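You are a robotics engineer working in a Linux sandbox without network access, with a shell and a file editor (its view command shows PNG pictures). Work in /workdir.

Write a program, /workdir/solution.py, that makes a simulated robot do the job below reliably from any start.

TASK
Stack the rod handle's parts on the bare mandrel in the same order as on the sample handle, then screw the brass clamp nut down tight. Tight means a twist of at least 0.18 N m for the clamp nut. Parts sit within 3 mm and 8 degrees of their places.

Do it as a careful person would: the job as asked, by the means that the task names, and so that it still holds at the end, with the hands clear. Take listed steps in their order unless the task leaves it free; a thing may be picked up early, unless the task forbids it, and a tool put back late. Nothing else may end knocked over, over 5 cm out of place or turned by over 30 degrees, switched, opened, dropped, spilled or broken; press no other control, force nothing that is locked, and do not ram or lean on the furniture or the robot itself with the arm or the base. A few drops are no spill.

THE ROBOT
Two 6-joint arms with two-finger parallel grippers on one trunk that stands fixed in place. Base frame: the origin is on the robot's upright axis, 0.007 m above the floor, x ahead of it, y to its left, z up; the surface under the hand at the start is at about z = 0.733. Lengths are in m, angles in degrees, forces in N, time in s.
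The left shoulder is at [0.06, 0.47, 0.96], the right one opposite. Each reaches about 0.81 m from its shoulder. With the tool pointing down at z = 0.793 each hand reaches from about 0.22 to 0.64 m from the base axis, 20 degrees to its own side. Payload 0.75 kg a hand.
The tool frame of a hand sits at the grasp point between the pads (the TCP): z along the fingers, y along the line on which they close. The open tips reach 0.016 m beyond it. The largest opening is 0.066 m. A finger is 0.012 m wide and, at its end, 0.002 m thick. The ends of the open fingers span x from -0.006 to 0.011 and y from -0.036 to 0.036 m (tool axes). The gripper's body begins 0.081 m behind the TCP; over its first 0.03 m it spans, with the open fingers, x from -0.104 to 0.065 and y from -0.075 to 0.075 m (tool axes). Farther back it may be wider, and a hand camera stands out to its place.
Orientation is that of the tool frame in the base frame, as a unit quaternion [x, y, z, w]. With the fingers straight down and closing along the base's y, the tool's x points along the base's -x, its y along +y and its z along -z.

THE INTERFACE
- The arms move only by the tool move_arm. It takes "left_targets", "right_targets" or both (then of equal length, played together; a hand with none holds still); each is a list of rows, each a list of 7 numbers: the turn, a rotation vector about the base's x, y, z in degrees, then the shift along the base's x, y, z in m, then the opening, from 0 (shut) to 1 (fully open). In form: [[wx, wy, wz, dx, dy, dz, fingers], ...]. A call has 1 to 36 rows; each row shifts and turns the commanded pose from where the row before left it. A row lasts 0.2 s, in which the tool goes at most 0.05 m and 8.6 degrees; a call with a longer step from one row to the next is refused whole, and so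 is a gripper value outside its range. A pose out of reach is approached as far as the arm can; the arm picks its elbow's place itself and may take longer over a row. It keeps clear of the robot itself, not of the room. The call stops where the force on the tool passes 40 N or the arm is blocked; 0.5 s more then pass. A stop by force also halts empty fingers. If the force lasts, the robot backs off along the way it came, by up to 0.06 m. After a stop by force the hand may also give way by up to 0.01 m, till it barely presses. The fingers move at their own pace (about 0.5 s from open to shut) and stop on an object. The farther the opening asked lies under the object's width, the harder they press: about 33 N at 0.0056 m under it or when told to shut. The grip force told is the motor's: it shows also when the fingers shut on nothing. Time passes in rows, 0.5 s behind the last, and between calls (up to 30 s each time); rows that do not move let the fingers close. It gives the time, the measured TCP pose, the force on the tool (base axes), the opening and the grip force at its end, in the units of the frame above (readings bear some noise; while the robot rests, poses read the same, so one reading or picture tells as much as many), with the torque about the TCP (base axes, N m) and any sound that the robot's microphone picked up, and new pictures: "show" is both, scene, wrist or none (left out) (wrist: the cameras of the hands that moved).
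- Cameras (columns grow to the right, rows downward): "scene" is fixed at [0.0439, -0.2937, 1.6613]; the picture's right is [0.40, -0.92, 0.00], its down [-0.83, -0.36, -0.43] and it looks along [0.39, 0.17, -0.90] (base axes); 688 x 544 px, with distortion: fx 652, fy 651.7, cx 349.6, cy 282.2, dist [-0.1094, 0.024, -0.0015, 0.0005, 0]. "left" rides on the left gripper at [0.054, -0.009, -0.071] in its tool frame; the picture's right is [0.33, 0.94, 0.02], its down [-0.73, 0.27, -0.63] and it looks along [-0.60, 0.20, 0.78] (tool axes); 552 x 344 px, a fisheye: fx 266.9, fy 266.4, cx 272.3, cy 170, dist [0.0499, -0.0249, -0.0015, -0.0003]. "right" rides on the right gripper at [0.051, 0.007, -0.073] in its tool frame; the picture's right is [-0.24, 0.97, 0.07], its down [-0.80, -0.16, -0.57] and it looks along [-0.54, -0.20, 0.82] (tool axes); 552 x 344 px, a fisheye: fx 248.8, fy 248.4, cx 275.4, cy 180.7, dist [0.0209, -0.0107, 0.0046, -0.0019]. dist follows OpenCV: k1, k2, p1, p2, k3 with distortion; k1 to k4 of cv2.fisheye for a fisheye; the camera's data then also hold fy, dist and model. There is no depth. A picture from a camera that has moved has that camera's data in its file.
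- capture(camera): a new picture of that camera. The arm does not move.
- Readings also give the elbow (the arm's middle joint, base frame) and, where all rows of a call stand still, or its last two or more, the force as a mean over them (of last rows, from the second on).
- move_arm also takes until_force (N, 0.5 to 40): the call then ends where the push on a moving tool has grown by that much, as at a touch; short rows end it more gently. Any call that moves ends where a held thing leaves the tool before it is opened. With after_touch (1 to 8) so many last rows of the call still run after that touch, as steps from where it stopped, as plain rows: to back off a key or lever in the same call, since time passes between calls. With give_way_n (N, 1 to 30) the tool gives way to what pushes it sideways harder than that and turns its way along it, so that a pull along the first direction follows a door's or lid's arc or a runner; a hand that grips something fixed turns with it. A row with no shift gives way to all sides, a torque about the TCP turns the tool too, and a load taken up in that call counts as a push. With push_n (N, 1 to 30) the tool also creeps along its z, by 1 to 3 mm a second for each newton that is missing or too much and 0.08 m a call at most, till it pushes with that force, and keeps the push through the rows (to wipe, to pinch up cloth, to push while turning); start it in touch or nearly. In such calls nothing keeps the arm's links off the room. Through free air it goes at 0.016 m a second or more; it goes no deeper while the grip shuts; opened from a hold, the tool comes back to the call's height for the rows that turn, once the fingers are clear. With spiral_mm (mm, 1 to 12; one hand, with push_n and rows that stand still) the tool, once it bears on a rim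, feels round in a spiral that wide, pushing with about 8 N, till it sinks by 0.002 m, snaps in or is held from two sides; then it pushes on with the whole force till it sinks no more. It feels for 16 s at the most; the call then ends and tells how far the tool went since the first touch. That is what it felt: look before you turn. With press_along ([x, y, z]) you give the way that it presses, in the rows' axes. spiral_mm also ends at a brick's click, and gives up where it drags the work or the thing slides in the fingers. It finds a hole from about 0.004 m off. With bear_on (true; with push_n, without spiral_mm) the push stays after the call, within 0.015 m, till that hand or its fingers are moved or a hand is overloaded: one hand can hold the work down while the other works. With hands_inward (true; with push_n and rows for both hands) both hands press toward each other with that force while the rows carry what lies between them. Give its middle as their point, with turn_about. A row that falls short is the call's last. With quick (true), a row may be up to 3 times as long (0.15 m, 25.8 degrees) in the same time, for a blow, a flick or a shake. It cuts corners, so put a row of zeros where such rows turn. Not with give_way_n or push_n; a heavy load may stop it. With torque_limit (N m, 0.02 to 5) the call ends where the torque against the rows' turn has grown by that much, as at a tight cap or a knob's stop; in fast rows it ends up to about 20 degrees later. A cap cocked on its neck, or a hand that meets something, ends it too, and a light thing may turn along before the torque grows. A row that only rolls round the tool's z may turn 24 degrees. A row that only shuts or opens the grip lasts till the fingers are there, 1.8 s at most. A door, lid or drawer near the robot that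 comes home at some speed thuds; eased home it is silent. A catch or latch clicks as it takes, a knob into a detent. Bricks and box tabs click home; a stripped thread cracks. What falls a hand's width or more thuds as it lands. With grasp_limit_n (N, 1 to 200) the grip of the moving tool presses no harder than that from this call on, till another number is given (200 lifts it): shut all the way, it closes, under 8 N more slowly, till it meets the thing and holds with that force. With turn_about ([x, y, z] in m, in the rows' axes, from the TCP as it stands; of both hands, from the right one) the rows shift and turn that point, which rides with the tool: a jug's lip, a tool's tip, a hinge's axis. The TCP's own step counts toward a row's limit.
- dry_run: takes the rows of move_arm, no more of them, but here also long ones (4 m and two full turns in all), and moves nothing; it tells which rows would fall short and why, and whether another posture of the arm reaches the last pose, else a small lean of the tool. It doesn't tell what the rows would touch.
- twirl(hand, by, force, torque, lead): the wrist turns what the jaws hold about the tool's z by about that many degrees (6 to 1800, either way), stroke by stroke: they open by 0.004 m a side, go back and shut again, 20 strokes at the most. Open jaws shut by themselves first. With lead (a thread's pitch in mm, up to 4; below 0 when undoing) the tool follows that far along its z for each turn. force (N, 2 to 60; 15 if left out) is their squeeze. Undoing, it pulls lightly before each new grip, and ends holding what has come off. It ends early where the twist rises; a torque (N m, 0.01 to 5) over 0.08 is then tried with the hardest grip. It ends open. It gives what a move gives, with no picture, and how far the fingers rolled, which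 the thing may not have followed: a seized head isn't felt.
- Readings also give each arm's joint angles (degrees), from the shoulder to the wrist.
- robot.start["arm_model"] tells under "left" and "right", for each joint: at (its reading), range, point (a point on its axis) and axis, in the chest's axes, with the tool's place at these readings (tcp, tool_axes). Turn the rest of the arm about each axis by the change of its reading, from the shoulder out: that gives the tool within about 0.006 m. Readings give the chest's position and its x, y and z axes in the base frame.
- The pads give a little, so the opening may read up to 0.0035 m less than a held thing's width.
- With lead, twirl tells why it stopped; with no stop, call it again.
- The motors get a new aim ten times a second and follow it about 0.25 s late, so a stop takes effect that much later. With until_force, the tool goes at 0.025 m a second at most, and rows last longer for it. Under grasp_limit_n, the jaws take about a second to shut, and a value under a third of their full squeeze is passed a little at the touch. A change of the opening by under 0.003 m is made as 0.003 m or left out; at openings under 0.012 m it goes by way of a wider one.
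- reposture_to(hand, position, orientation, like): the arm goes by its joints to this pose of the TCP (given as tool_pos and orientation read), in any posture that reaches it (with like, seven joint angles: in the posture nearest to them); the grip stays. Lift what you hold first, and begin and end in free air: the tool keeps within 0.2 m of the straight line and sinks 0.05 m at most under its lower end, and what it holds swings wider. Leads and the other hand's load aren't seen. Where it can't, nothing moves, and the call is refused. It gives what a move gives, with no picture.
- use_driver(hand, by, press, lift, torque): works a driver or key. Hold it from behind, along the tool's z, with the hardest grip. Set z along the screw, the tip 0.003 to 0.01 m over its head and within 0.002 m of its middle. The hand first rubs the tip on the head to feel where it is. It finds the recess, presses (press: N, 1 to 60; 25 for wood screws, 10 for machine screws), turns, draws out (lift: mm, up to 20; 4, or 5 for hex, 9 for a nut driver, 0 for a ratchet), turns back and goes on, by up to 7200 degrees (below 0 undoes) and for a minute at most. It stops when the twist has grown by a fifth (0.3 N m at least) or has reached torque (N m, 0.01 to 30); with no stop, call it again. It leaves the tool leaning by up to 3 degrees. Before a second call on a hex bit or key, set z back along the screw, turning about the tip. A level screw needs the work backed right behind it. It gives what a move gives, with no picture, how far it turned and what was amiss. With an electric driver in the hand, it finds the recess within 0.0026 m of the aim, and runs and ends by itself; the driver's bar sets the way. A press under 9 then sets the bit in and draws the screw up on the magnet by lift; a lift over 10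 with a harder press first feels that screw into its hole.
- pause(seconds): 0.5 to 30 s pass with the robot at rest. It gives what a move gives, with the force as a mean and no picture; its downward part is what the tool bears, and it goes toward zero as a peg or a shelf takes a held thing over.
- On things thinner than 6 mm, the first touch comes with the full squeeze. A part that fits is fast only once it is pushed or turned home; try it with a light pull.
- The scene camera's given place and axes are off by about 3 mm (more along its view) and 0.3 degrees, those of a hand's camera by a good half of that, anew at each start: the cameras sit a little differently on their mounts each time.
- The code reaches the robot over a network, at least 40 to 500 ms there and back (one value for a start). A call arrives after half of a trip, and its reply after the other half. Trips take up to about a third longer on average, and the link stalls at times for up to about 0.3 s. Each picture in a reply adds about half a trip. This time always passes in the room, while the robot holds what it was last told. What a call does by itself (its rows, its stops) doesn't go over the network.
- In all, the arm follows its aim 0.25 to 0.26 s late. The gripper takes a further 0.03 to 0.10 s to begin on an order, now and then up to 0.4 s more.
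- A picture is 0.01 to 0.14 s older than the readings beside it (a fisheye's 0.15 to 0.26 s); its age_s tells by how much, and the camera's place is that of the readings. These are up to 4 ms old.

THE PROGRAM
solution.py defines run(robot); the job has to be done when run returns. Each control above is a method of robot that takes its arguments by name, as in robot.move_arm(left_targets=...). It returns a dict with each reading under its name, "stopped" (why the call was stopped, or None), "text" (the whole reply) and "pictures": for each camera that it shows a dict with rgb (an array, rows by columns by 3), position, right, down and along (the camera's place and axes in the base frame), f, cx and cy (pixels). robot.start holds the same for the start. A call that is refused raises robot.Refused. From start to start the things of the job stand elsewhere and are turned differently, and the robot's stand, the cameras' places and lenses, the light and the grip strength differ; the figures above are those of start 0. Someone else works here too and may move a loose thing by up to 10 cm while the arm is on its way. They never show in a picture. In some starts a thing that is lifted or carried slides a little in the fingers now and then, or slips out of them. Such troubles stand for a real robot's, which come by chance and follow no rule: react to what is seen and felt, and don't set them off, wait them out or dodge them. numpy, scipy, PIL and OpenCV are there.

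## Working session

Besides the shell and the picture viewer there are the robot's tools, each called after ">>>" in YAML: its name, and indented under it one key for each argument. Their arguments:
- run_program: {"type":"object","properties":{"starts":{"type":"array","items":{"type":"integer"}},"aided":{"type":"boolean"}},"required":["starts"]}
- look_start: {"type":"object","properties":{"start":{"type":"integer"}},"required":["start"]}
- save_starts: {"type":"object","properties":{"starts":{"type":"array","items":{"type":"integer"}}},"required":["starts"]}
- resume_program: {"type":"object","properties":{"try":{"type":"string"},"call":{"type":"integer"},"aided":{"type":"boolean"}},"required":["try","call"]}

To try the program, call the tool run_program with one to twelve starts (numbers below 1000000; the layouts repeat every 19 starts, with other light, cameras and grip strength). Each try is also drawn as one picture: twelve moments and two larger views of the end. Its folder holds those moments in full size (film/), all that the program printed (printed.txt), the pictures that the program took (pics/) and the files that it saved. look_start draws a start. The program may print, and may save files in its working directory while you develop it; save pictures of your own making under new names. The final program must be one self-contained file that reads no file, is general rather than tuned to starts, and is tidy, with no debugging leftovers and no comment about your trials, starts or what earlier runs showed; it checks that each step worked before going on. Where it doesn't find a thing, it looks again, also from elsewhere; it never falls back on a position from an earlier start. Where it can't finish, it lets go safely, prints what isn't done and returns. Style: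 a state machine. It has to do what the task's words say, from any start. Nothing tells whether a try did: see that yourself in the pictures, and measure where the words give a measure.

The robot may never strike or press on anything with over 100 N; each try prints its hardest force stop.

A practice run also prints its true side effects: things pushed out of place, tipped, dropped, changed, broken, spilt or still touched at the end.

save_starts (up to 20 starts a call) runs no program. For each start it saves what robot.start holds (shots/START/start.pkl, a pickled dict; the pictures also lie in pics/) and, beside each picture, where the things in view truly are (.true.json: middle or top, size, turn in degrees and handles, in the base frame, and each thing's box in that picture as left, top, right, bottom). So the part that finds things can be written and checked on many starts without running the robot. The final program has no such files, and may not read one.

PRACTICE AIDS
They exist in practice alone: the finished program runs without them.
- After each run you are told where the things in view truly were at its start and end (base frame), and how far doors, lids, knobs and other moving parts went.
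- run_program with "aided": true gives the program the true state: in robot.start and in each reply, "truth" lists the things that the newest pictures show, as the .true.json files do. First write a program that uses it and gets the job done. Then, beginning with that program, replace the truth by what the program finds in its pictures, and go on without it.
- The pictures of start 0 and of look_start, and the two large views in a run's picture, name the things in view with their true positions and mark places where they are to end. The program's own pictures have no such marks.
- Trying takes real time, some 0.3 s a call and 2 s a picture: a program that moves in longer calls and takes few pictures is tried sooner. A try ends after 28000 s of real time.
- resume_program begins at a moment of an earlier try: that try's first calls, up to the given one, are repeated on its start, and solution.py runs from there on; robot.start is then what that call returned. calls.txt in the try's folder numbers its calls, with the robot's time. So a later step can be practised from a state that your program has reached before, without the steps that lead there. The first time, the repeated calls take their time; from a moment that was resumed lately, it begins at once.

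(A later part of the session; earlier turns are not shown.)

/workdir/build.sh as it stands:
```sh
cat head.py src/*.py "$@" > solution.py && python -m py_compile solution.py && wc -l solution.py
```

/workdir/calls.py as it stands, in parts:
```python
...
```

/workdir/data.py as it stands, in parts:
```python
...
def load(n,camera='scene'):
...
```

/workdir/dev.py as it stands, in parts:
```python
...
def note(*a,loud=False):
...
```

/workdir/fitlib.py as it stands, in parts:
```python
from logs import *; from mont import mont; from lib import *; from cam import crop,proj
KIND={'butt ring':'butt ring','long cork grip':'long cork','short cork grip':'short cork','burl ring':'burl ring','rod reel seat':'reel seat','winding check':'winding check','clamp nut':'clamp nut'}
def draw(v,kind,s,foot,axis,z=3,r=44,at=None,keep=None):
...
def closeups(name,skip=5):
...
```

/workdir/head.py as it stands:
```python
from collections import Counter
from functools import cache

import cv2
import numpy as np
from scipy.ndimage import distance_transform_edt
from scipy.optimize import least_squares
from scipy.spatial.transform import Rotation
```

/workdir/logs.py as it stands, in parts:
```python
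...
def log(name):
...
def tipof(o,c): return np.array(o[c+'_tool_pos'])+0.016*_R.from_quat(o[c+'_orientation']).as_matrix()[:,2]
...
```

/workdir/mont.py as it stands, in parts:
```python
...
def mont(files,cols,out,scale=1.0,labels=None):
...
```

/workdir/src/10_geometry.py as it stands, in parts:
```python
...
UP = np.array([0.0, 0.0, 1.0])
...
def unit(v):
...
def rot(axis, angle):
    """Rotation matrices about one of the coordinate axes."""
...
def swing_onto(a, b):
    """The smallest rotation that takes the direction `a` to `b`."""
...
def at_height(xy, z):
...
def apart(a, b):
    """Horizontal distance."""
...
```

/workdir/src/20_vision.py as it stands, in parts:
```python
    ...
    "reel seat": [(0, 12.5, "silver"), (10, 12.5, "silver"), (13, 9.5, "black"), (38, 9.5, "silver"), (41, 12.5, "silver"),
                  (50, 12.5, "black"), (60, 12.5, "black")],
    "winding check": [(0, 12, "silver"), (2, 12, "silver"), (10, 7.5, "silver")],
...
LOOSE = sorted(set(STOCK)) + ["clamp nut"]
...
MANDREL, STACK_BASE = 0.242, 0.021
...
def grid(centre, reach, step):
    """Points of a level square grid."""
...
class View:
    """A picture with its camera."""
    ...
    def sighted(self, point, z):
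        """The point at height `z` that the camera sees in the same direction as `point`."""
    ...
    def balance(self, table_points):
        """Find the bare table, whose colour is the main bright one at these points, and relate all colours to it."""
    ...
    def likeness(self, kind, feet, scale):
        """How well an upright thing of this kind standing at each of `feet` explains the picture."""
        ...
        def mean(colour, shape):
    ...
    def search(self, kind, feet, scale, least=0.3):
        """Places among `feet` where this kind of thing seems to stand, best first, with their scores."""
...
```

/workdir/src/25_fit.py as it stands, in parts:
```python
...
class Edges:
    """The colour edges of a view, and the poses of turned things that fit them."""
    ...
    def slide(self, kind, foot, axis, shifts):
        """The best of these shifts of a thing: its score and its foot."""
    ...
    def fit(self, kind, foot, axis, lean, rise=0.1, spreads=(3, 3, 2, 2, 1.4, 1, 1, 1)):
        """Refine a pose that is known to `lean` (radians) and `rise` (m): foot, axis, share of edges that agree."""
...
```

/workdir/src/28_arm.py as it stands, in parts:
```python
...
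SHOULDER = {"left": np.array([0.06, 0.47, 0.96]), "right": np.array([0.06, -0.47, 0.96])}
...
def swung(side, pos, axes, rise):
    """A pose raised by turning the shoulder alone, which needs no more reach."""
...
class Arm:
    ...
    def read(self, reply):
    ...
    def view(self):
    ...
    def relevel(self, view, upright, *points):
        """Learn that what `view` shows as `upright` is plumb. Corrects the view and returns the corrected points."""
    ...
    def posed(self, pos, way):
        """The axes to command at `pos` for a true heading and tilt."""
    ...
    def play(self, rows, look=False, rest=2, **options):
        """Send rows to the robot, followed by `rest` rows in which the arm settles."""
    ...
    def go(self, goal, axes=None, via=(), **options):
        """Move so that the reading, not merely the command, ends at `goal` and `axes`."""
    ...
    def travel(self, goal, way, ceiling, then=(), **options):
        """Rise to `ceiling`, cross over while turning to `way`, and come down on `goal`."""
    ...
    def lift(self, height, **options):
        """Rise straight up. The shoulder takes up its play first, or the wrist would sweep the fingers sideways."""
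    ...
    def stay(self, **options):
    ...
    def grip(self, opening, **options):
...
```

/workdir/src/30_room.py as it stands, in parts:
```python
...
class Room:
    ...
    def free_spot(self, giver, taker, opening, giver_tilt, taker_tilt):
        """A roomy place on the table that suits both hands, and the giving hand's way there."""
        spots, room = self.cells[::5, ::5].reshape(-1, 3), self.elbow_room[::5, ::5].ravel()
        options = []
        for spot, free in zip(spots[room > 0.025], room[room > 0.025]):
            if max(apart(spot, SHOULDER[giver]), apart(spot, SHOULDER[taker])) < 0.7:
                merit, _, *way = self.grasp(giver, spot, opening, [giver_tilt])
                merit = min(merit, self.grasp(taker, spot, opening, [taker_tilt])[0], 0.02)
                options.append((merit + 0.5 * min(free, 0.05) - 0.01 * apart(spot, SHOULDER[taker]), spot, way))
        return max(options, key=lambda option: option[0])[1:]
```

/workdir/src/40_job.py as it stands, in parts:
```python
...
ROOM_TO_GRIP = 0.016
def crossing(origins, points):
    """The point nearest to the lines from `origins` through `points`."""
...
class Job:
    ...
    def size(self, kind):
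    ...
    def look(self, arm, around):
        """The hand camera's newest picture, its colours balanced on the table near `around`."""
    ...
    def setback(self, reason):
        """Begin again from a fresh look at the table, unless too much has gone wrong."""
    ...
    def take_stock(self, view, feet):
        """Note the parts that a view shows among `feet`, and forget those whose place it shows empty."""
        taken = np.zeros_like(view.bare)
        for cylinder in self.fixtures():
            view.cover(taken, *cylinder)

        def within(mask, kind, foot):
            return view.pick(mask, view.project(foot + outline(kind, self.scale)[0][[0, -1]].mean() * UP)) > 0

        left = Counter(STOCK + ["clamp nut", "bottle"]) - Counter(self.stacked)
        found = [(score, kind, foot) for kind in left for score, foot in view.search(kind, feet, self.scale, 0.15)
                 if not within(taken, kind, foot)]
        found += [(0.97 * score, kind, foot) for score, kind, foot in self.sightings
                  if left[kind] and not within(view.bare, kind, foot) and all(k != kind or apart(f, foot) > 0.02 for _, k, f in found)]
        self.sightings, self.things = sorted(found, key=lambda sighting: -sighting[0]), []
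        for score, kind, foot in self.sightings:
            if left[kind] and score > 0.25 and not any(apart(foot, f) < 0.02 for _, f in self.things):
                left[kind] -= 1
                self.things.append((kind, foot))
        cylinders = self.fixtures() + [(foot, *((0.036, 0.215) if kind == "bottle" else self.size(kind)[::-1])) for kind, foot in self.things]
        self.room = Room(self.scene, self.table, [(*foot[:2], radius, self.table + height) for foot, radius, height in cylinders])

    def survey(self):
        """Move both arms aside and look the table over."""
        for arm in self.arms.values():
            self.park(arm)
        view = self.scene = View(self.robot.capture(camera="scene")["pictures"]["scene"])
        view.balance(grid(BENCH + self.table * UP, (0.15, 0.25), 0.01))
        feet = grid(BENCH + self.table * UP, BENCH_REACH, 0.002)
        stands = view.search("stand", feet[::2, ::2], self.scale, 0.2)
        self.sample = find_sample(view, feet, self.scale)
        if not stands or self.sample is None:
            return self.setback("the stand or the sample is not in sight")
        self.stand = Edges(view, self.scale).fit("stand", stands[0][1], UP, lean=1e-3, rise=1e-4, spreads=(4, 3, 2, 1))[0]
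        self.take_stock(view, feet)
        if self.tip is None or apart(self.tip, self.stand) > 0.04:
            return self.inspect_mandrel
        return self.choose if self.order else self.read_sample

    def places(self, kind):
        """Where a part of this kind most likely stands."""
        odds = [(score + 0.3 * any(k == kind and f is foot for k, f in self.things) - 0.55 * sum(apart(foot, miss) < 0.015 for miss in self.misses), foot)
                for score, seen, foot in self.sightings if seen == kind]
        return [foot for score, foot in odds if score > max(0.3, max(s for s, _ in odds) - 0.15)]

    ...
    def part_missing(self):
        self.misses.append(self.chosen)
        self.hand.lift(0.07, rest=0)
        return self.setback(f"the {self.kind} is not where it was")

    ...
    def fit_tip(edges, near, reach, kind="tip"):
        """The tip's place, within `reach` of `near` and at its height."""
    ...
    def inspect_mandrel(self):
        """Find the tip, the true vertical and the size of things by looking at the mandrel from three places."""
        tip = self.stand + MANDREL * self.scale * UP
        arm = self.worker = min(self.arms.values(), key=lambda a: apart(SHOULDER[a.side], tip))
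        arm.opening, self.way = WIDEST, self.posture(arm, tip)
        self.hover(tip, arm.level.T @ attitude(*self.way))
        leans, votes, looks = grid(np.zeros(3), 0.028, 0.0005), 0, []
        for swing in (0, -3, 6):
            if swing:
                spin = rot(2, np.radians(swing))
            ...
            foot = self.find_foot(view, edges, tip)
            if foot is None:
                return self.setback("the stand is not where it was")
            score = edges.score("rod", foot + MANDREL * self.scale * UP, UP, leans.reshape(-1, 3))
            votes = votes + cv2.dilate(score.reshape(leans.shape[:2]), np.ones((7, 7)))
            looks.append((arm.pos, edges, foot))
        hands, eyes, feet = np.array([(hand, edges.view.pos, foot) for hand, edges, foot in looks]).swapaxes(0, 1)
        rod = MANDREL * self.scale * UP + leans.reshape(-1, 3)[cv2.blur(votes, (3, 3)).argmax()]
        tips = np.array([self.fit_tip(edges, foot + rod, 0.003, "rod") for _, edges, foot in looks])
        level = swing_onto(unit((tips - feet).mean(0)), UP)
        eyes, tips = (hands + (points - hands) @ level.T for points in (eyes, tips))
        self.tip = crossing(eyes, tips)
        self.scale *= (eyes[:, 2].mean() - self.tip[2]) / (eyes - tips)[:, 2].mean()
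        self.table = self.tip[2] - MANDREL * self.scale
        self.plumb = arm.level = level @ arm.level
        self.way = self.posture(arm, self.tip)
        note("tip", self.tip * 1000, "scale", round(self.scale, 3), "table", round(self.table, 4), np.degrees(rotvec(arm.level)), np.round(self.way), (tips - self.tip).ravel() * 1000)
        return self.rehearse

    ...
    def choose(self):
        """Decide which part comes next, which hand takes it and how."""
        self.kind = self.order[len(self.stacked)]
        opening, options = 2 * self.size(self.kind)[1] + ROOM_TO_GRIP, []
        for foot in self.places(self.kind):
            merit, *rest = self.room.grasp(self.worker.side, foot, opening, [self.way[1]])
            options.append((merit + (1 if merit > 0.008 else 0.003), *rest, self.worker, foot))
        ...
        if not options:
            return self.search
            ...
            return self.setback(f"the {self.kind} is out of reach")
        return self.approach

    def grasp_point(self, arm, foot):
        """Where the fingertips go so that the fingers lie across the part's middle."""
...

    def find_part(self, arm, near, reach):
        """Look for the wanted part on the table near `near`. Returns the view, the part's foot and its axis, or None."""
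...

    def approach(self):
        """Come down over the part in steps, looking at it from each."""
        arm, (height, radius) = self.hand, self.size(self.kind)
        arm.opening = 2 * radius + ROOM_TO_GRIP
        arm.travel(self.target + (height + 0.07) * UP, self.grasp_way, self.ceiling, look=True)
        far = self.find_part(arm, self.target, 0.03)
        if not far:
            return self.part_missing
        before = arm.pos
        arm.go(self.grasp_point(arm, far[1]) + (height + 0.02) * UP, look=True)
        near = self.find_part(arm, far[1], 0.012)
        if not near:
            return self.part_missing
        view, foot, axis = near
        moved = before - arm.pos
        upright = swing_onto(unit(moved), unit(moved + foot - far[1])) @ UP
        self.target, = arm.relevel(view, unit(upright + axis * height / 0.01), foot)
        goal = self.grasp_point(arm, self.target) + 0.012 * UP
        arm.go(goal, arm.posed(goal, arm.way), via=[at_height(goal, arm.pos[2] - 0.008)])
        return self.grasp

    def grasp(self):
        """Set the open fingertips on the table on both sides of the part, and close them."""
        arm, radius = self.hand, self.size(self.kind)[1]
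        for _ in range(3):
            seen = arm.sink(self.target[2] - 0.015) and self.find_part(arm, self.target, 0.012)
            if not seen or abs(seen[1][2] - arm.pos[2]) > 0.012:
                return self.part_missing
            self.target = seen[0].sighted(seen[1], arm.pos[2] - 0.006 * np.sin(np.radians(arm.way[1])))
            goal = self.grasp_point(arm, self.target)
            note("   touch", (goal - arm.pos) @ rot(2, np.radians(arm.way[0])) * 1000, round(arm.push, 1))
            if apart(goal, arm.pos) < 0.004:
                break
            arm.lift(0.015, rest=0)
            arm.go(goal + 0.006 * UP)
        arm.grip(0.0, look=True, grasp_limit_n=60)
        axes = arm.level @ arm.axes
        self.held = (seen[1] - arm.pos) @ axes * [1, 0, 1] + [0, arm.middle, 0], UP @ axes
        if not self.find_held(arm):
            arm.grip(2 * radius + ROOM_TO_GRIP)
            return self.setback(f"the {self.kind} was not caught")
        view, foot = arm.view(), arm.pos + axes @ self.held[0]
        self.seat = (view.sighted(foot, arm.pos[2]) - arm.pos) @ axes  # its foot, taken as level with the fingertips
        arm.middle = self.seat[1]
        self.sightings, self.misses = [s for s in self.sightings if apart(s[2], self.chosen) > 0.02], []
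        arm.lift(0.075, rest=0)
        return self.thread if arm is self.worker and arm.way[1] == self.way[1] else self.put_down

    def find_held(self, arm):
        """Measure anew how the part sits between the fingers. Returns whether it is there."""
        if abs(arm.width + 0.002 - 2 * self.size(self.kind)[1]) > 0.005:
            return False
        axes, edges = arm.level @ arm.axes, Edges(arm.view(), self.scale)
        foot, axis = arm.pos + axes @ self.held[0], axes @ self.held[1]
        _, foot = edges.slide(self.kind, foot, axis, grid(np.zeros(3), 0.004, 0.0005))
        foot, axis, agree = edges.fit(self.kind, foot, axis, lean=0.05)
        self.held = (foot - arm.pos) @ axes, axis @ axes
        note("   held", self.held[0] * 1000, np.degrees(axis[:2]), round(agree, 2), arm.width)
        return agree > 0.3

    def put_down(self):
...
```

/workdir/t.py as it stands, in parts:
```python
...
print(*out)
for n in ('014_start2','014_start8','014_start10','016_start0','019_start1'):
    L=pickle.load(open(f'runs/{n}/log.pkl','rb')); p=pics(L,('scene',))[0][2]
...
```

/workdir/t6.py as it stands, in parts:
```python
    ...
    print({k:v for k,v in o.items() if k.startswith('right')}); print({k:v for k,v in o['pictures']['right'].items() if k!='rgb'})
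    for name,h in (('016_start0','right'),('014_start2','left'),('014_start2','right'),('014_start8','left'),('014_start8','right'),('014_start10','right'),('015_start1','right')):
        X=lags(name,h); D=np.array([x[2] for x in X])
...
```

```bash
cd /workdir && cat > t5.py <<'E'
from fitlib import *
ims=[];lab=[]
for name in ('014_start2','014_start8','014_start10','015_start1','015_start2'):
    try:
        for i,v,s,o,c,t,(sc,k,f) in closeups(name):
            if k in ('reel seat','winding check','clamp nut') and apart(tipof(o,c),t['centre'])<0.03:
                f2,ax,ag=Edges(v,s).fit(k,f,UP,0.05)
                print(name,i,k,round(sc,2),round(ag,2),((f2-tipof(o,c))*1000).round(1),np.degrees(ax[:2]).round(1),t['size'])
    except Exception as e: print(name,repr(e))
E
python t5.py
```

```text
014_start2 15 winding check 0.77 0.8 [ -2.1  -0.5 -77.4] [-0.4  3. ] [0.022, 0.022, 0.009]
014_start2 16 winding check 0.78 0.71 [  2.   -1.3 -24.3] [0.9 2.5] [0.022, 0.022, 0.009]
014_start8 17 winding check 0.75 0.87 [  2.2  -5.  -80.9] [-3.  -2.8] [0.022, 0.022, 0.009]
014_start8 18 winding check 0.76 0.44 [  2.   -7.  -23.3] [-1.  -2.5] [0.022, 0.022, 0.009]
014_start8 19 clamp nut 0.94 0.67 [ -2.8  -8.5 -72.5] [-1.6  3.5] [0.027, 0.027, 0.014]
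014_start8 20 clamp nut 0.92 0.59 [ -1.5 -11.2 -28.2] [0.3 2.5] [0.027, 0.027, 0.014]
014_start10 19 reel seat 0.73 0.6 [ -3.1   1.6 -79.3] [-0.9  0.2] [0.025, 0.025, 0.059]
014_start10 25 clamp nut 0.81 0.7 [ -1.6   1.  -87.3] [1.6 0.1] [0.028, 0.028, 0.015]
014_start10 26 clamp nut 0.78 0.61 [ -3.1   1.4 -36.9] [0.3 0.2] [0.028, 0.028, 0.015]
015_start1 KeyError('right_tool_pos')
015_start2 KeyError('left_tool_pos')
```

```bash
cd /workdir && cat > t5.py <<'E'
from fitlib import *
np.set_printoptions(precision=1,suppress=True)
cases=[('020_start8',318,'reel seat',0.93,(-3,6,-128)),('020_start8',319,'reel seat',0.93,(4,-13,-70)),('020_start8',326,'reel seat',0.93,(-3,-12,-4)),('014_start10',19,'reel seat',0.979,(-3,2,-79)),
('014_start2',16,'winding check',0.934,(2,-1,-24)),('014_start8',18,'winding check',0.93,(2,-7,-23)),('014_start8',20,'clamp nut',0.93,(-1.5,-11,-28)),('014_start10',26,'clamp nut',0.979,(-3,1,-37))]
ims=[];Ls={}
for n,i,k,s,d in cases:
    if n not in Ls: Ls[n]=pickle.load(open(f'runs/{n}/log.pkl','rb'))
    o=Ls[n][i][2]; c,p=list(o['pictures'].items())[0]; p=dict(p); p['rgb']=cv2.imdecode(p['rgb'],1) if p['rgb'].ndim<3 else p['rgb']
    tip=tipof(o,c); v=View(p); e=Edges(v,s); f=tip+np.array(d)/1000
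    v.balance(grid(f,0.08,0.004))
    _,f=e.slide(k,f,UP,grid(np.zeros(3),0.006,0.0005)); f,ax,ag=e.fit(k,f,UP,0.05)
    print(n,k,(f-tip)*1000,np.degrees(ax[:2]),round(ag,2),v.likeness(k,f[None],s).round(2))
    ims.append(draw(v,k,s,f,ax,3.6,50))
mont(ims,4,'v/a.png')
E
python t5.py
```

```text
020_start8 reel seat [  -3.7    2.4 -128.6] [1.3 1.8] 0.82 [0.3]
020_start8 reel seat [  3.8 -15.4 -69.9] [1.6 2. ] 0.63 [0.5]
020_start8 reel seat [  1.3 -12.5  -4.2] [2.1 2.6] 0.55 [0.2]
014_start10 reel seat [ -3.1   1.5 -79.2] [-0.9  0.2] 0.6 [0.7]
014_start2 winding check [  1.8  -1.3 -24.1] [1.5 2.4] 0.72 [0.1]
014_start8 winding check [  1.8  -7.2 -22.5] [-2.2 -3.5] 0.53 [0.8]
014_start8 clamp nut [ -1.5 -11.2 -28.2] [0.3 2.4] 0.59 [0.9]
014_start10 clamp nut [ -6.4   1.2 -39.7] [2.8 0.9] 0.57 [0.8]
```

View /workdir/v/a.png

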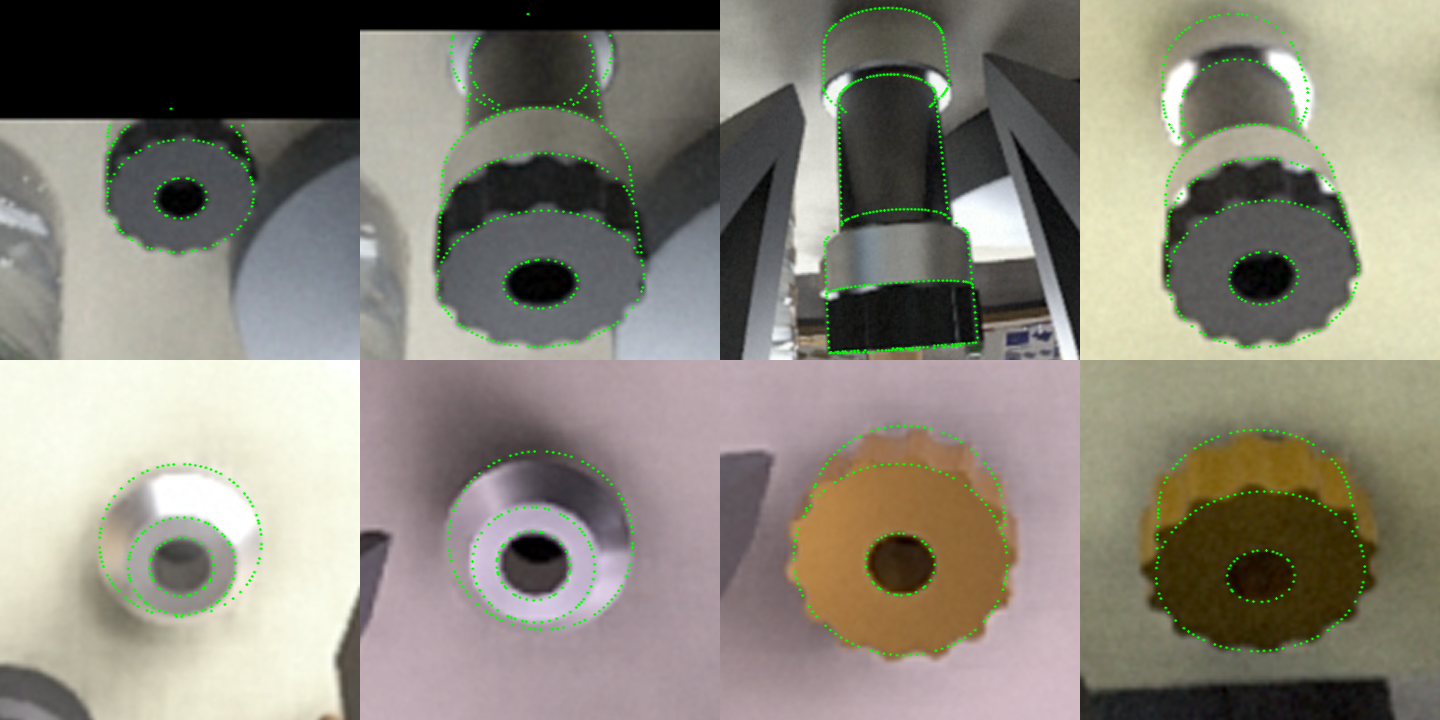

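```bash
cd /workdir && python calls.py 020_start1 50-69 166-173 183-190 | cut -c1-150
```

```text
50 5 d [ 22.1   3.7 -45.3] w [0. 0. 0.] p [ 459.4 -125.8  759.7] q [ 32.   44.6  80.7  28.3  51.6 -87.1] F [-6. -5.  2.] Mz 0.06 g 43.5 
51 4 d [-5.6  3.2  4.8] w [ 1. -2. -0.] p [ 455.1 -124.5  750.2] q [ 32.5  44.6  82.9  29.4  48.4 -88. ] F [ 6.  3. -4.] Mz -0.04 g 43.5 
52 2 d [ 0.  0. -2.] w [0. 0. 0.] p [ 455.  -124.4  750.2] q [ 32.5  44.6  82.9  29.4  48.4 -88. ] F [ 2.  2. -3.] Mz -0.03 g 43.5 
53 2 d [ 0.  0. -2.] w [0. 0. 0.] p [ 454.9 -124.3  750.1] q [ 32.5  44.6  82.9  29.4  48.4 -88. ] F [ 5.  2. -1.] Mz 0.1 g 43.5 
54 2 d [ 0.  0. -2.] w [0. 0. 0.] p [ 455.5 -124.1  750.1] q [ 32.5  44.6  83.   29.4  48.2 -88.1] F [ 6.  2. -1.] Mz 0.09 g 43.5 
55 2 d [ 0.  0. -2.] w [0. 0. 0.] p [ 456.  -123.7  750.1] q [ 32.5  44.6  83.   29.5  48.  -88.2] F [ 5.  1. -2.] Mz 0.09 g 43.5 
56 2 d [ 0.  0. -2.] w [0. 0. 0.] p [ 456.3 -123.3  749.8] q [ 32.6  44.6  83.1  29.7  47.7 -88.4] F [3. 2. 1.] Mz 0.07 g 43.5 
57 2 d [ 0.  0. -2.] w [0. 0. 0.] p [ 456.7 -122.8  749.8] q [ 32.6  44.6  83.1  29.7  47.6 -88.5] F [2. 2. 1.] Mz 0.09 g 43.5 
58 2 d [ 0.  0. -2.] w [0. 0. 0.] p [ 457.  -122.5  749.8] q [ 32.6  44.6  83.1  29.8  47.4 -88.6] F [ 1. -0.  1.] Mz 0.1 g 43.5 
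59 2 d [ 0.  0. -2.] w [0. 0. 0.] p [ 457.6 -122.3  750. ] q [ 32.6  44.6  83.1  29.9  47.2 -88.8] F [2. 0. 2.] Mz 0.11 g 43.5 
60 3 d [ 0.  0. 19.] w [0. 0. 0.] p [ 452.9 -125.2  748.8] q [ 32.6  44.6  83.1  29.2  48.6 -87.8] F [ 5.  2. -4.] Mz -0.08 g 43.5 
61 4 d [ 0.1  0.1 15.3] w [ 0. -0. -0.] p [ 452.5 -125.7  763.6] q [ 32.6  42.9  83.1  28.4  50.2 -86.5] F [ 3.  2. -4.] Mz -0.08 g 43.5 
62 4 d [  0.2 -12.3 -33.1] w [0. 0. 0.] p [ 458.3 -131.5  754.3] q [ 31.5  43.1  85.5  30.9  46.3 -91.2] F [1. 0. 2.] Mz 0.12 g 43.5 
63 2 d [ 0.  0. -2.] w [0. 0. 0.] p [ 458.3 -131.6  751.9] q [ 31.5  43.3  85.5  31.   46.1 -91.4] F [1. 0. 3.] Mz 0.07 g 43.5 
64 2 d [ 0.  0. -2.] w [0. 0. 0.] p [ 458.  -131.7  750.1] q [ 31.5  43.6  85.5  31.1  45.9 -91.5] F [-0.  0.  3.] Mz 0.09 g 43.5 
65 2 d [ 0.  0. -2.] w [0. 0. 0.] p [ 458.  -131.5  747.9] q [ 31.5  43.8  85.5  31.2  45.7 -91.6] F [1. 1. 2.] Mz 0.09 g 43.5 
66 2 d [ 0.  0. -2.] w [0. 0. 0.] p [ 457.9 -131.8  746.4] q [ 31.5  44.   85.5  31.4  45.5 -91.8] F [0. 0. 2.] Mz 0.09 g 43.5 
67 2 d [ 0.  0. -2.] w [0. 0. 0.] p [ 458.1 -131.8  746.3] q [ 31.5  44.   85.5  31.4  45.5 -91.9] F [ 0. -0.  5.] Mz 0.11 g 43.8 
68 2 d [ 0.  0. -2.] w [0. 0. 0.] p [ 458.3 -131.8  746.3] q [ 31.5  44.   85.5  31.6  45.4 -92. ] F [-2. -4.  9.] Mz 0.16 g 44.2 
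69 3 d [0. 0. 7.] w [0. 0. 0.] p [ 458.3 -131.9  746.3] q [ 31.5  44.   85.5  31.5  45.5 -91.8] F [1. 2. 5.] Mz -0.05 g 43.8 
166 2 d [ 0.  0. -2.] w [0. 0. 0.] p [372.1  96.8 749.7] q [60.1 59.9 51.4  4.4 47.6 -4.1] F [ 5.  9. -2.] Mz 0.02 g 43.5 
167 2 d [ 0.  0. -2.] w [0. 0. 0.] p [372.3  97.1 749.8] q [60.1 59.9 51.4  4.4 47.5 -4.1] F [ 3.  6. -2.] Mz 0.05 g 43.5 
168 2 d [ 0.  0. -2.] w [0. 0. 0.] p [372.4  97.4 748.9] q [60.1 59.9 51.6  4.4 47.2 -4.1] F [ 6.  9. -2.] Mz 0.04 g 43.5 
169 2 d [ 0.  0. -2.] w [0. 0. 0.] p [372.7  97.6 749.1] q [60.1 59.9 51.6  4.4 47.1 -4.1] F [4. 6. 0.] Mz 0.04 g 43.5 
170 2 d [ 0.  0. -2.] w [0. 0. 0.] p [372.8  98.  749.3] q [60.1 59.9 51.6  4.4 47.  -4.1] F [ 1.  3. -1.] Mz 0.04 g 43.5 
171 2 d [ 0.  0. -2.] w [0. 0. 0.] p [373.2  98.6 749.5] q [60.1 59.9 51.6  4.4 46.7 -4.1] F [-0.  0.  0.] Mz 0.03 g 43.5 
172 2 d [ 0.  0. -2.] w [0. 0. 0.] p [373.8  99.6 750.2] q [60.1 59.9 51.6  4.4 46.4 -4.1] F [ 2.  3. -0.] Mz 0.07 g 43.5 
173 3 d [ 0.  0. 19.] w [0. 0. 0.] p [370.8  95.7 749.1] q [60.1 59.8 51.6  4.4 47.9 -4.1] F [ 3.  4. -3.] Mz -0.01 g 43.5 
183 2 d [ 0.  0. -2.] w [0. 0. 0.] p [375.9 104.3 746.6] q [60.1 63.  45.5  4.4 50.7 -3.8] F [-2. -1.  1.] Mz 0.01 g 43.2 
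184 2 d [ 0.  0. -2.] w [0. 0. 0.] p [376.6 105.2 746.7] q [60.1 63.  45.5  4.4 50.4 -3.8] F [-0.  0.  0.] Mz -0.01 g 43.2 
185 2 d [ 0.  0. -2.] w [0. 0. 0.] p [377.  106.  747.4] q [60.1 63.  45.5  4.4 50.2 -3.8] F [2. 0. 1.] Mz 0.05 g 43.2 
186 2 d [ 0.  0. -2.] w [0. 0. 0.] p [377.5 106.6 747.5] q [60.1 63.  45.5  4.4 49.9 -3.8] F [2. 2. 1.] Mz 0.0 g 43.2 
187 2 d [ 0.  0. -2.] w [0. 0. 0.] p [377.9 107.4 747.7] q [60.1 63.  45.5  4.4 49.7 -3.8] F [1. 3. 2.] Mz 0.01 g 43.2 
188 2 d [ 0.  0. -2.] w [0. 0. 0.] p [377.7 107.  746.8] q [60.1 63.1 45.5  4.4 49.7 -3.9] F [-4. -6.  2.] Mz 0.04 g 43.2 
189 3 d [ 0.  0. 19.] w [0. 0. 0.] p [375.5 103.5 745.1] q [60.1 63.1 45.5  4.4 50.9 -3.8] F [ 4.  6. -4.] Mz -0.02 g 43.2 
190 3 d [0. 0. 0.] w [0. 0. 0.] p [375.5 103.6 745.1] q [60.1 63.1 45.5  4.4 50.9 -3.9] F [4. 8. 0.] Mz -0.01 g 25.0 
```

```bash
cd /workdir && python - <<'E'
import re
def sub(f,a,b):
    s=open(f).read(); assert s.count(a)==1,(f,a,s.count(a)); open(f,'w').write(s.replace(a,b))
open('ed.py','w').write('''def sub(f,a,b):
    import glob; f,=glob.glob(f'src/*{f}*')
    s=open(f).read(); assert s.count(a)==1,(f,a,s.count(a)); open(f,'w').write(s.replace(a,b))
def put(f,name,text):
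    """replace a whole def by name"""
    import glob,re; f,=glob.glob(f'src/*{f}*'); L=open(f).read().split('\\n')
    i,=[k for k,l in enumerate(L) if re.match(rf' *def {name}\\(',l)]; ind=len(L[i])-len(L[i].lstrip()); j=i+1
    while j<len(L) and (not L[j].strip() or len(L[j])-len(L[j].lstrip())>ind): j+=1
    while not L[j-1].strip(): j-=1
    L[i:j]=text.strip('\\n').split('\\n') if text.strip() else []
    open(f,'w').write('\\n'.join(L))
''')
from ed import *
put('arm','sink','''
    def sink(self, level, strain=0.03, step=0.002):
        """Feel the way straight down to `level`. Where something stops the hand, ease off and return True."""
        lowest, free, lost = self.pos[2], min(self.push, 5), 0.0
        while self.pos[2] > level:
            self.play([swung(self.side, self.aim, self.aim_axes, -step) if lost else (self.aim - step * UP, self.aim_axes)], rest=1)
            lost = lost + step if self.pos[2] > lowest - 0.001 else 0.0
            if lost >= strain or self.push > max(free, 3) + (4 if lost else 8):
                self.play([swung(self.side, self.aim, self.aim_axes, 0.007)], look=True)
                return True
            if not lost:
                lowest, free = self.pos[2], min(self.push, free + 1)
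        self.stay(look=True)
        return False
''')
sub('job','''        self.stand = Edges(view, self.scale).fit("stand", stands[0][1], UP, lean=1e-3, rise=1e-4, spreads=(4, 3, 2, 1))[0]
''','''        foot, _, agree = Edges(view, self.scale).fit("stand", stands[0][1], UP, lean=1e-3, spreads=(4, 3, 2, 2, 1, 1))
        self.stand = view.sighted(foot, self.table)
        if not self.order and agree > 0.6:
            self.scale *= (view.pos[2] - self.table) / (view.pos[2] - foot[2])
''')
sub('job','''        self.scale *= (eyes[:, 2].mean() - self.tip[2]) / (eyes - tips)[:, 2].mean()
''','')
sub('job','"""Find the tip, the true vertical and the size of things by looking at the mandrel from three places."""','"""Find the tip and the true vertical by looking at the mandrel from three places."""')
sub('room',"- 0.01 * apart(spot, SHOULDER[taker])","- 0.01 * apart(spot, SHOULDER[taker]) - 0.05 * max(abs(spot[1]) - 0.15, 0)")
E
grep -n "rod \[" runs/020_start*/notes.txt runs/019_start*/printed.txt | cut -c1-200; grep -h "^6 tip" runs/020_start*/notes.txt
```

```text
runs/020_start0/notes.txt:2:9 rehearse [414.9 -32.1 959.4] rod [  1.1  -2.3 225.8] stray [-0.1 -0.1 -0. ]
runs/020_start1/notes.txt:2:9 rehearse [495.9 -29.1 965. ] rod [ -0.3  -0.8 236.8] stray [1.5 1.  0. ]
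runs/020_start8/notes.txt:2:9 rehearse [395.1  69.8 963.1] rod [ -0.2   0.1 230.7] stray [ 0.5 -0.6 -0. ]
6 tip [415.1 -33.  959.4] scale 0.933 table 0.7336 [-0.6 -4.2  0. ] [51.  9.] [ 1.7  1.1 -5.  -1.1 -1.7 -0.9  3.7  2.8 -3.5]
6 tip [495.5 -28.8 965. ] scale 0.978 table 0.7282 [-2.9 -0.6  0. ] [45. 20.] [-1.5 -1.7  2.9 -2.4 -2.4  5.  -0.7  0.   0.3]
6 tip [395.   70.2 963.1] scale 0.953 table 0.7324 [1.1 1.  0. ] [-50.   0.] [ 0.  -0.3 -0.4 -0.   0.1  0.3  0.1 -0.  -0.6]
```

```bash
cd /workdir && python - <<'E'
from ed import *
sub('job','''        tips = np.array([self.fit_tip(edges, foot + rod, 0.003, "rod") for _, edges, foot in looks])
        level = swing_onto(unit((tips - feet).mean(0)), UP)
        eyes, tips = (hands + (points - hands) @ level.T for points in (eyes, tips))
        self.tip = crossing(eyes, tips)
        self.table = self.tip[2] - MANDREL * self.scale
''','''        tips = np.array([self.fit_tip(edges, foot + rod, 0.003, "rod") for _, edges, foot in looks])
        seen, level = np.array([eyes, tips, feet]) - hands, np.eye(3)
        for _ in range(3):
            eyes, tips, feet = hands + seen @ level.T
            self.tip = crossing(eyes, tips)
            self.table = self.tip[2] - MANDREL * self.scale
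            feet = eyes + (feet - eyes) * (self.table - eyes[:, 2:]) / (feet - eyes)[:, 2:]
            level = swing_onto(unit(self.tip - feet.mean(0)), UP) @ level
''')
put('job','find_part','''
    def identify(self, arm, near, reach):
        """Look for the wanted part on the table near `near`. Returns the view, the part's foot and its axis, or None."""
        view, edges = self.look(arm, near)
        found = view.search(self.kind, grid(near, reach, 0.002), self.scale, 0.1)
        for _, foot in sorted(found, key=lambda f: apart(f[1], near) - 0.05 * f[0]) + [(0, near)]:
            foot, axis, agree = edges.follow(self.kind, foot, UP, 0.008)
            like = view.likeness(self.kind, foot[None], self.scale)[0]
            note("   part", (foot - arm.pos) * 1000, "dz", round((foot[2] - self.table) * 1000), np.degrees(axis[:2]), round(agree, 2), round(like, 2),
                 {k[:4]: round(float(view.likeness(k, foot[None] + (self.size(self.kind)[0] - self.size(k)[0]) * UP, self.scale)[0]), 2) for k in LOOSE if k != self.kind and view.likeness(k, foot[None] + (self.size(self.kind)[0] - self.size(k)[0]) * UP, self.scale)[0] > 0.15})
            if agree > 0.4 and agree + like > 0.75 and abs(foot[2] - self.table) < 0.025:
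                return view, foot, axis
        return None
''')
put('job','approach','''
    def approach(self):
        """Come down over the part in steps, looking at it from each."""
        arm, (height, radius) = self.hand, self.size(self.kind)
        arm.opening = 2 * radius + ROOM_TO_GRIP
        arm.travel(self.target + 0.12 * np.cos(np.radians(self.grasp_way[1])) ** 2 * UP, self.grasp_way, self.ceiling, look=True)
        far = self.identify(arm, self.target, 0.03)
        if not far:
            return self.part_missing
        before = arm.pos
        arm.go(self.grasp_point(arm, far[1]) + (height + 0.025) * UP, look=True)
        near = self.identify(arm, far[1], 0.012)
        if not near:
            return self.part_missing
        view, foot, axis = near
        moved = before - arm.pos
        upright = swing_onto(unit(moved), unit(moved + foot - far[0].sighted(far[1], foot[2]))) @ UP
        self.target, = arm.relevel(view, unit(upright * moved[2] + 4 * axis * height), foot)
        goal = self.grasp_point(arm, self.target) + 0.012 * UP
        arm.go(goal, arm.posed(goal, arm.way), via=[at_height(goal, arm.pos[2] - 0.008)])
        return self.grasp
''')
put('job','grasp','''
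    def grasp(self):
        """Set the open fingertips on the table on both sides of the part, and close them."""
        arm, radius = self.hand, self.size(self.kind)[1]
        for attempt in range(3):
            if attempt:
                arm.lift(0.015, rest=0)
                arm.go(self.grasp_point(arm, self.target) + 0.006 * UP)
            touched = arm.sink(self.target[2] - 0.015)
            view, table = arm.view(), arm.pos[2] - 0.006 * np.sin(np.radians(arm.way[1]))
            foot, _, agree = Edges(view, self.scale).follow(self.kind, at_height(self.target, table), UP, 0.008)
            note("   touch", touched, round((table - self.target[2]) * 1000, 1), (foot - self.target) * 1000, round(agree, 2))
            if not touched or agree < 0.3 or abs(foot[2] - table) > 0.012:
                return self.part_missing
            self.target = view.sighted(foot, table)
            note("      off", (self.grasp_point(arm, self.target) - arm.pos) @ rot(2, np.radians(arm.way[0])) * 1000, round(arm.push, 1))
            if apart(self.grasp_point(arm, self.target), arm.pos) < 0.004:
                break
        arm.grip(0.0, look=True, grasp_limit_n=15 if self.kind == "butt ring" else 60)
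        axes = arm.level @ arm.axes
        self.held = (foot - arm.pos) @ axes * [1, 0, 1] + [0, arm.middle, 0], UP @ axes
        if not self.find_held(arm):
            arm.grip(2 * radius + ROOM_TO_GRIP)
            return self.setback(f"the {self.kind} was not caught")
        view, foot = arm.view(), arm.pos + axes @ self.held[0]
        self.seat = (view.sighted(foot, arm.pos[2]) - arm.pos) @ axes  # its foot, taken as level with the fingertips
        arm.middle = self.seat[1]
        self.sightings, self.misses = [s for s in self.sightings if apart(s[2], self.chosen) > 0.02], []
        arm.lift(0.075, rest=0)
        return self.thread if arm is self.worker and arm.way[1] == self.way[1] else self.put_down
''')
put('job','find_held','''
    def find_held(self, arm):
        """Measure anew how the part sits between the fingers. Returns whether it is there."""
        if abs(arm.width + 0.002 - 2 * self.size(self.kind)[1]) > 0.005:
            note("   width", arm.width)
            return False
        axes, edges = arm.level @ arm.axes, Edges(arm.view(), self.scale)
        foot, axis, agree = edges.follow(self.kind, arm.pos + axes @ self.held[0], axes @ self.held[1], 0.004)
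        self.held = (foot - arm.pos) @ axes, axis @ axes
        note("   held", self.held[0] * 1000, np.degrees(axis[:2]), round(agree, 2), arm.width)
        return agree > 0.3
''')
s=open('src/25_fit.py').read()
s+='''
    def follow(self, kind, foot, axis, reach):
        """Find a thing again within `reach` of where it is expected."""
        _, foot = self.slide(kind, foot, axis, grid(np.zeros(3), reach, 0.0005))
        return self.fit(kind, foot, axis, lean=0.05)
'''
open('src/25_fit.py','w').write(s)
sub('job','''        self.sightings, self.things = sorted(found, key=lambda sighting: -sighting[0]), []
        for score, kind, foot in self.sightings:
            if left[kind] and score > 0.25 and not any(apart(foot, f) < 0.02 for _, f in self.things):
''','''        self.sightings, self.things = sorted(found, key=lambda sighting: -sighting[0]), []
        for score, kind, foot in self.sightings:
            barred = [f for _, f in self.things] + [f for k, f in self.misses if k == kind]
            if left[kind] and score > 0.25 and all(apart(foot, f) > 0.02 for f in barred):
''')
put('job','places','''
    def places(self, kind):
        return [foot for seen, foot in self.things if seen == kind]
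''')
sub('job',"self.misses.append(self.chosen)","self.misses.append((self.kind, self.chosen))")
sub('vision','''(50, 12.5, "black"), (60, 12.5, "black")]''','''(50, 12.5, "black"), (60, 12.7, "black")]''')
E
sh build.sh dev.py exp.py; python -c "import solution"
```

```text
1164 solution.py
```

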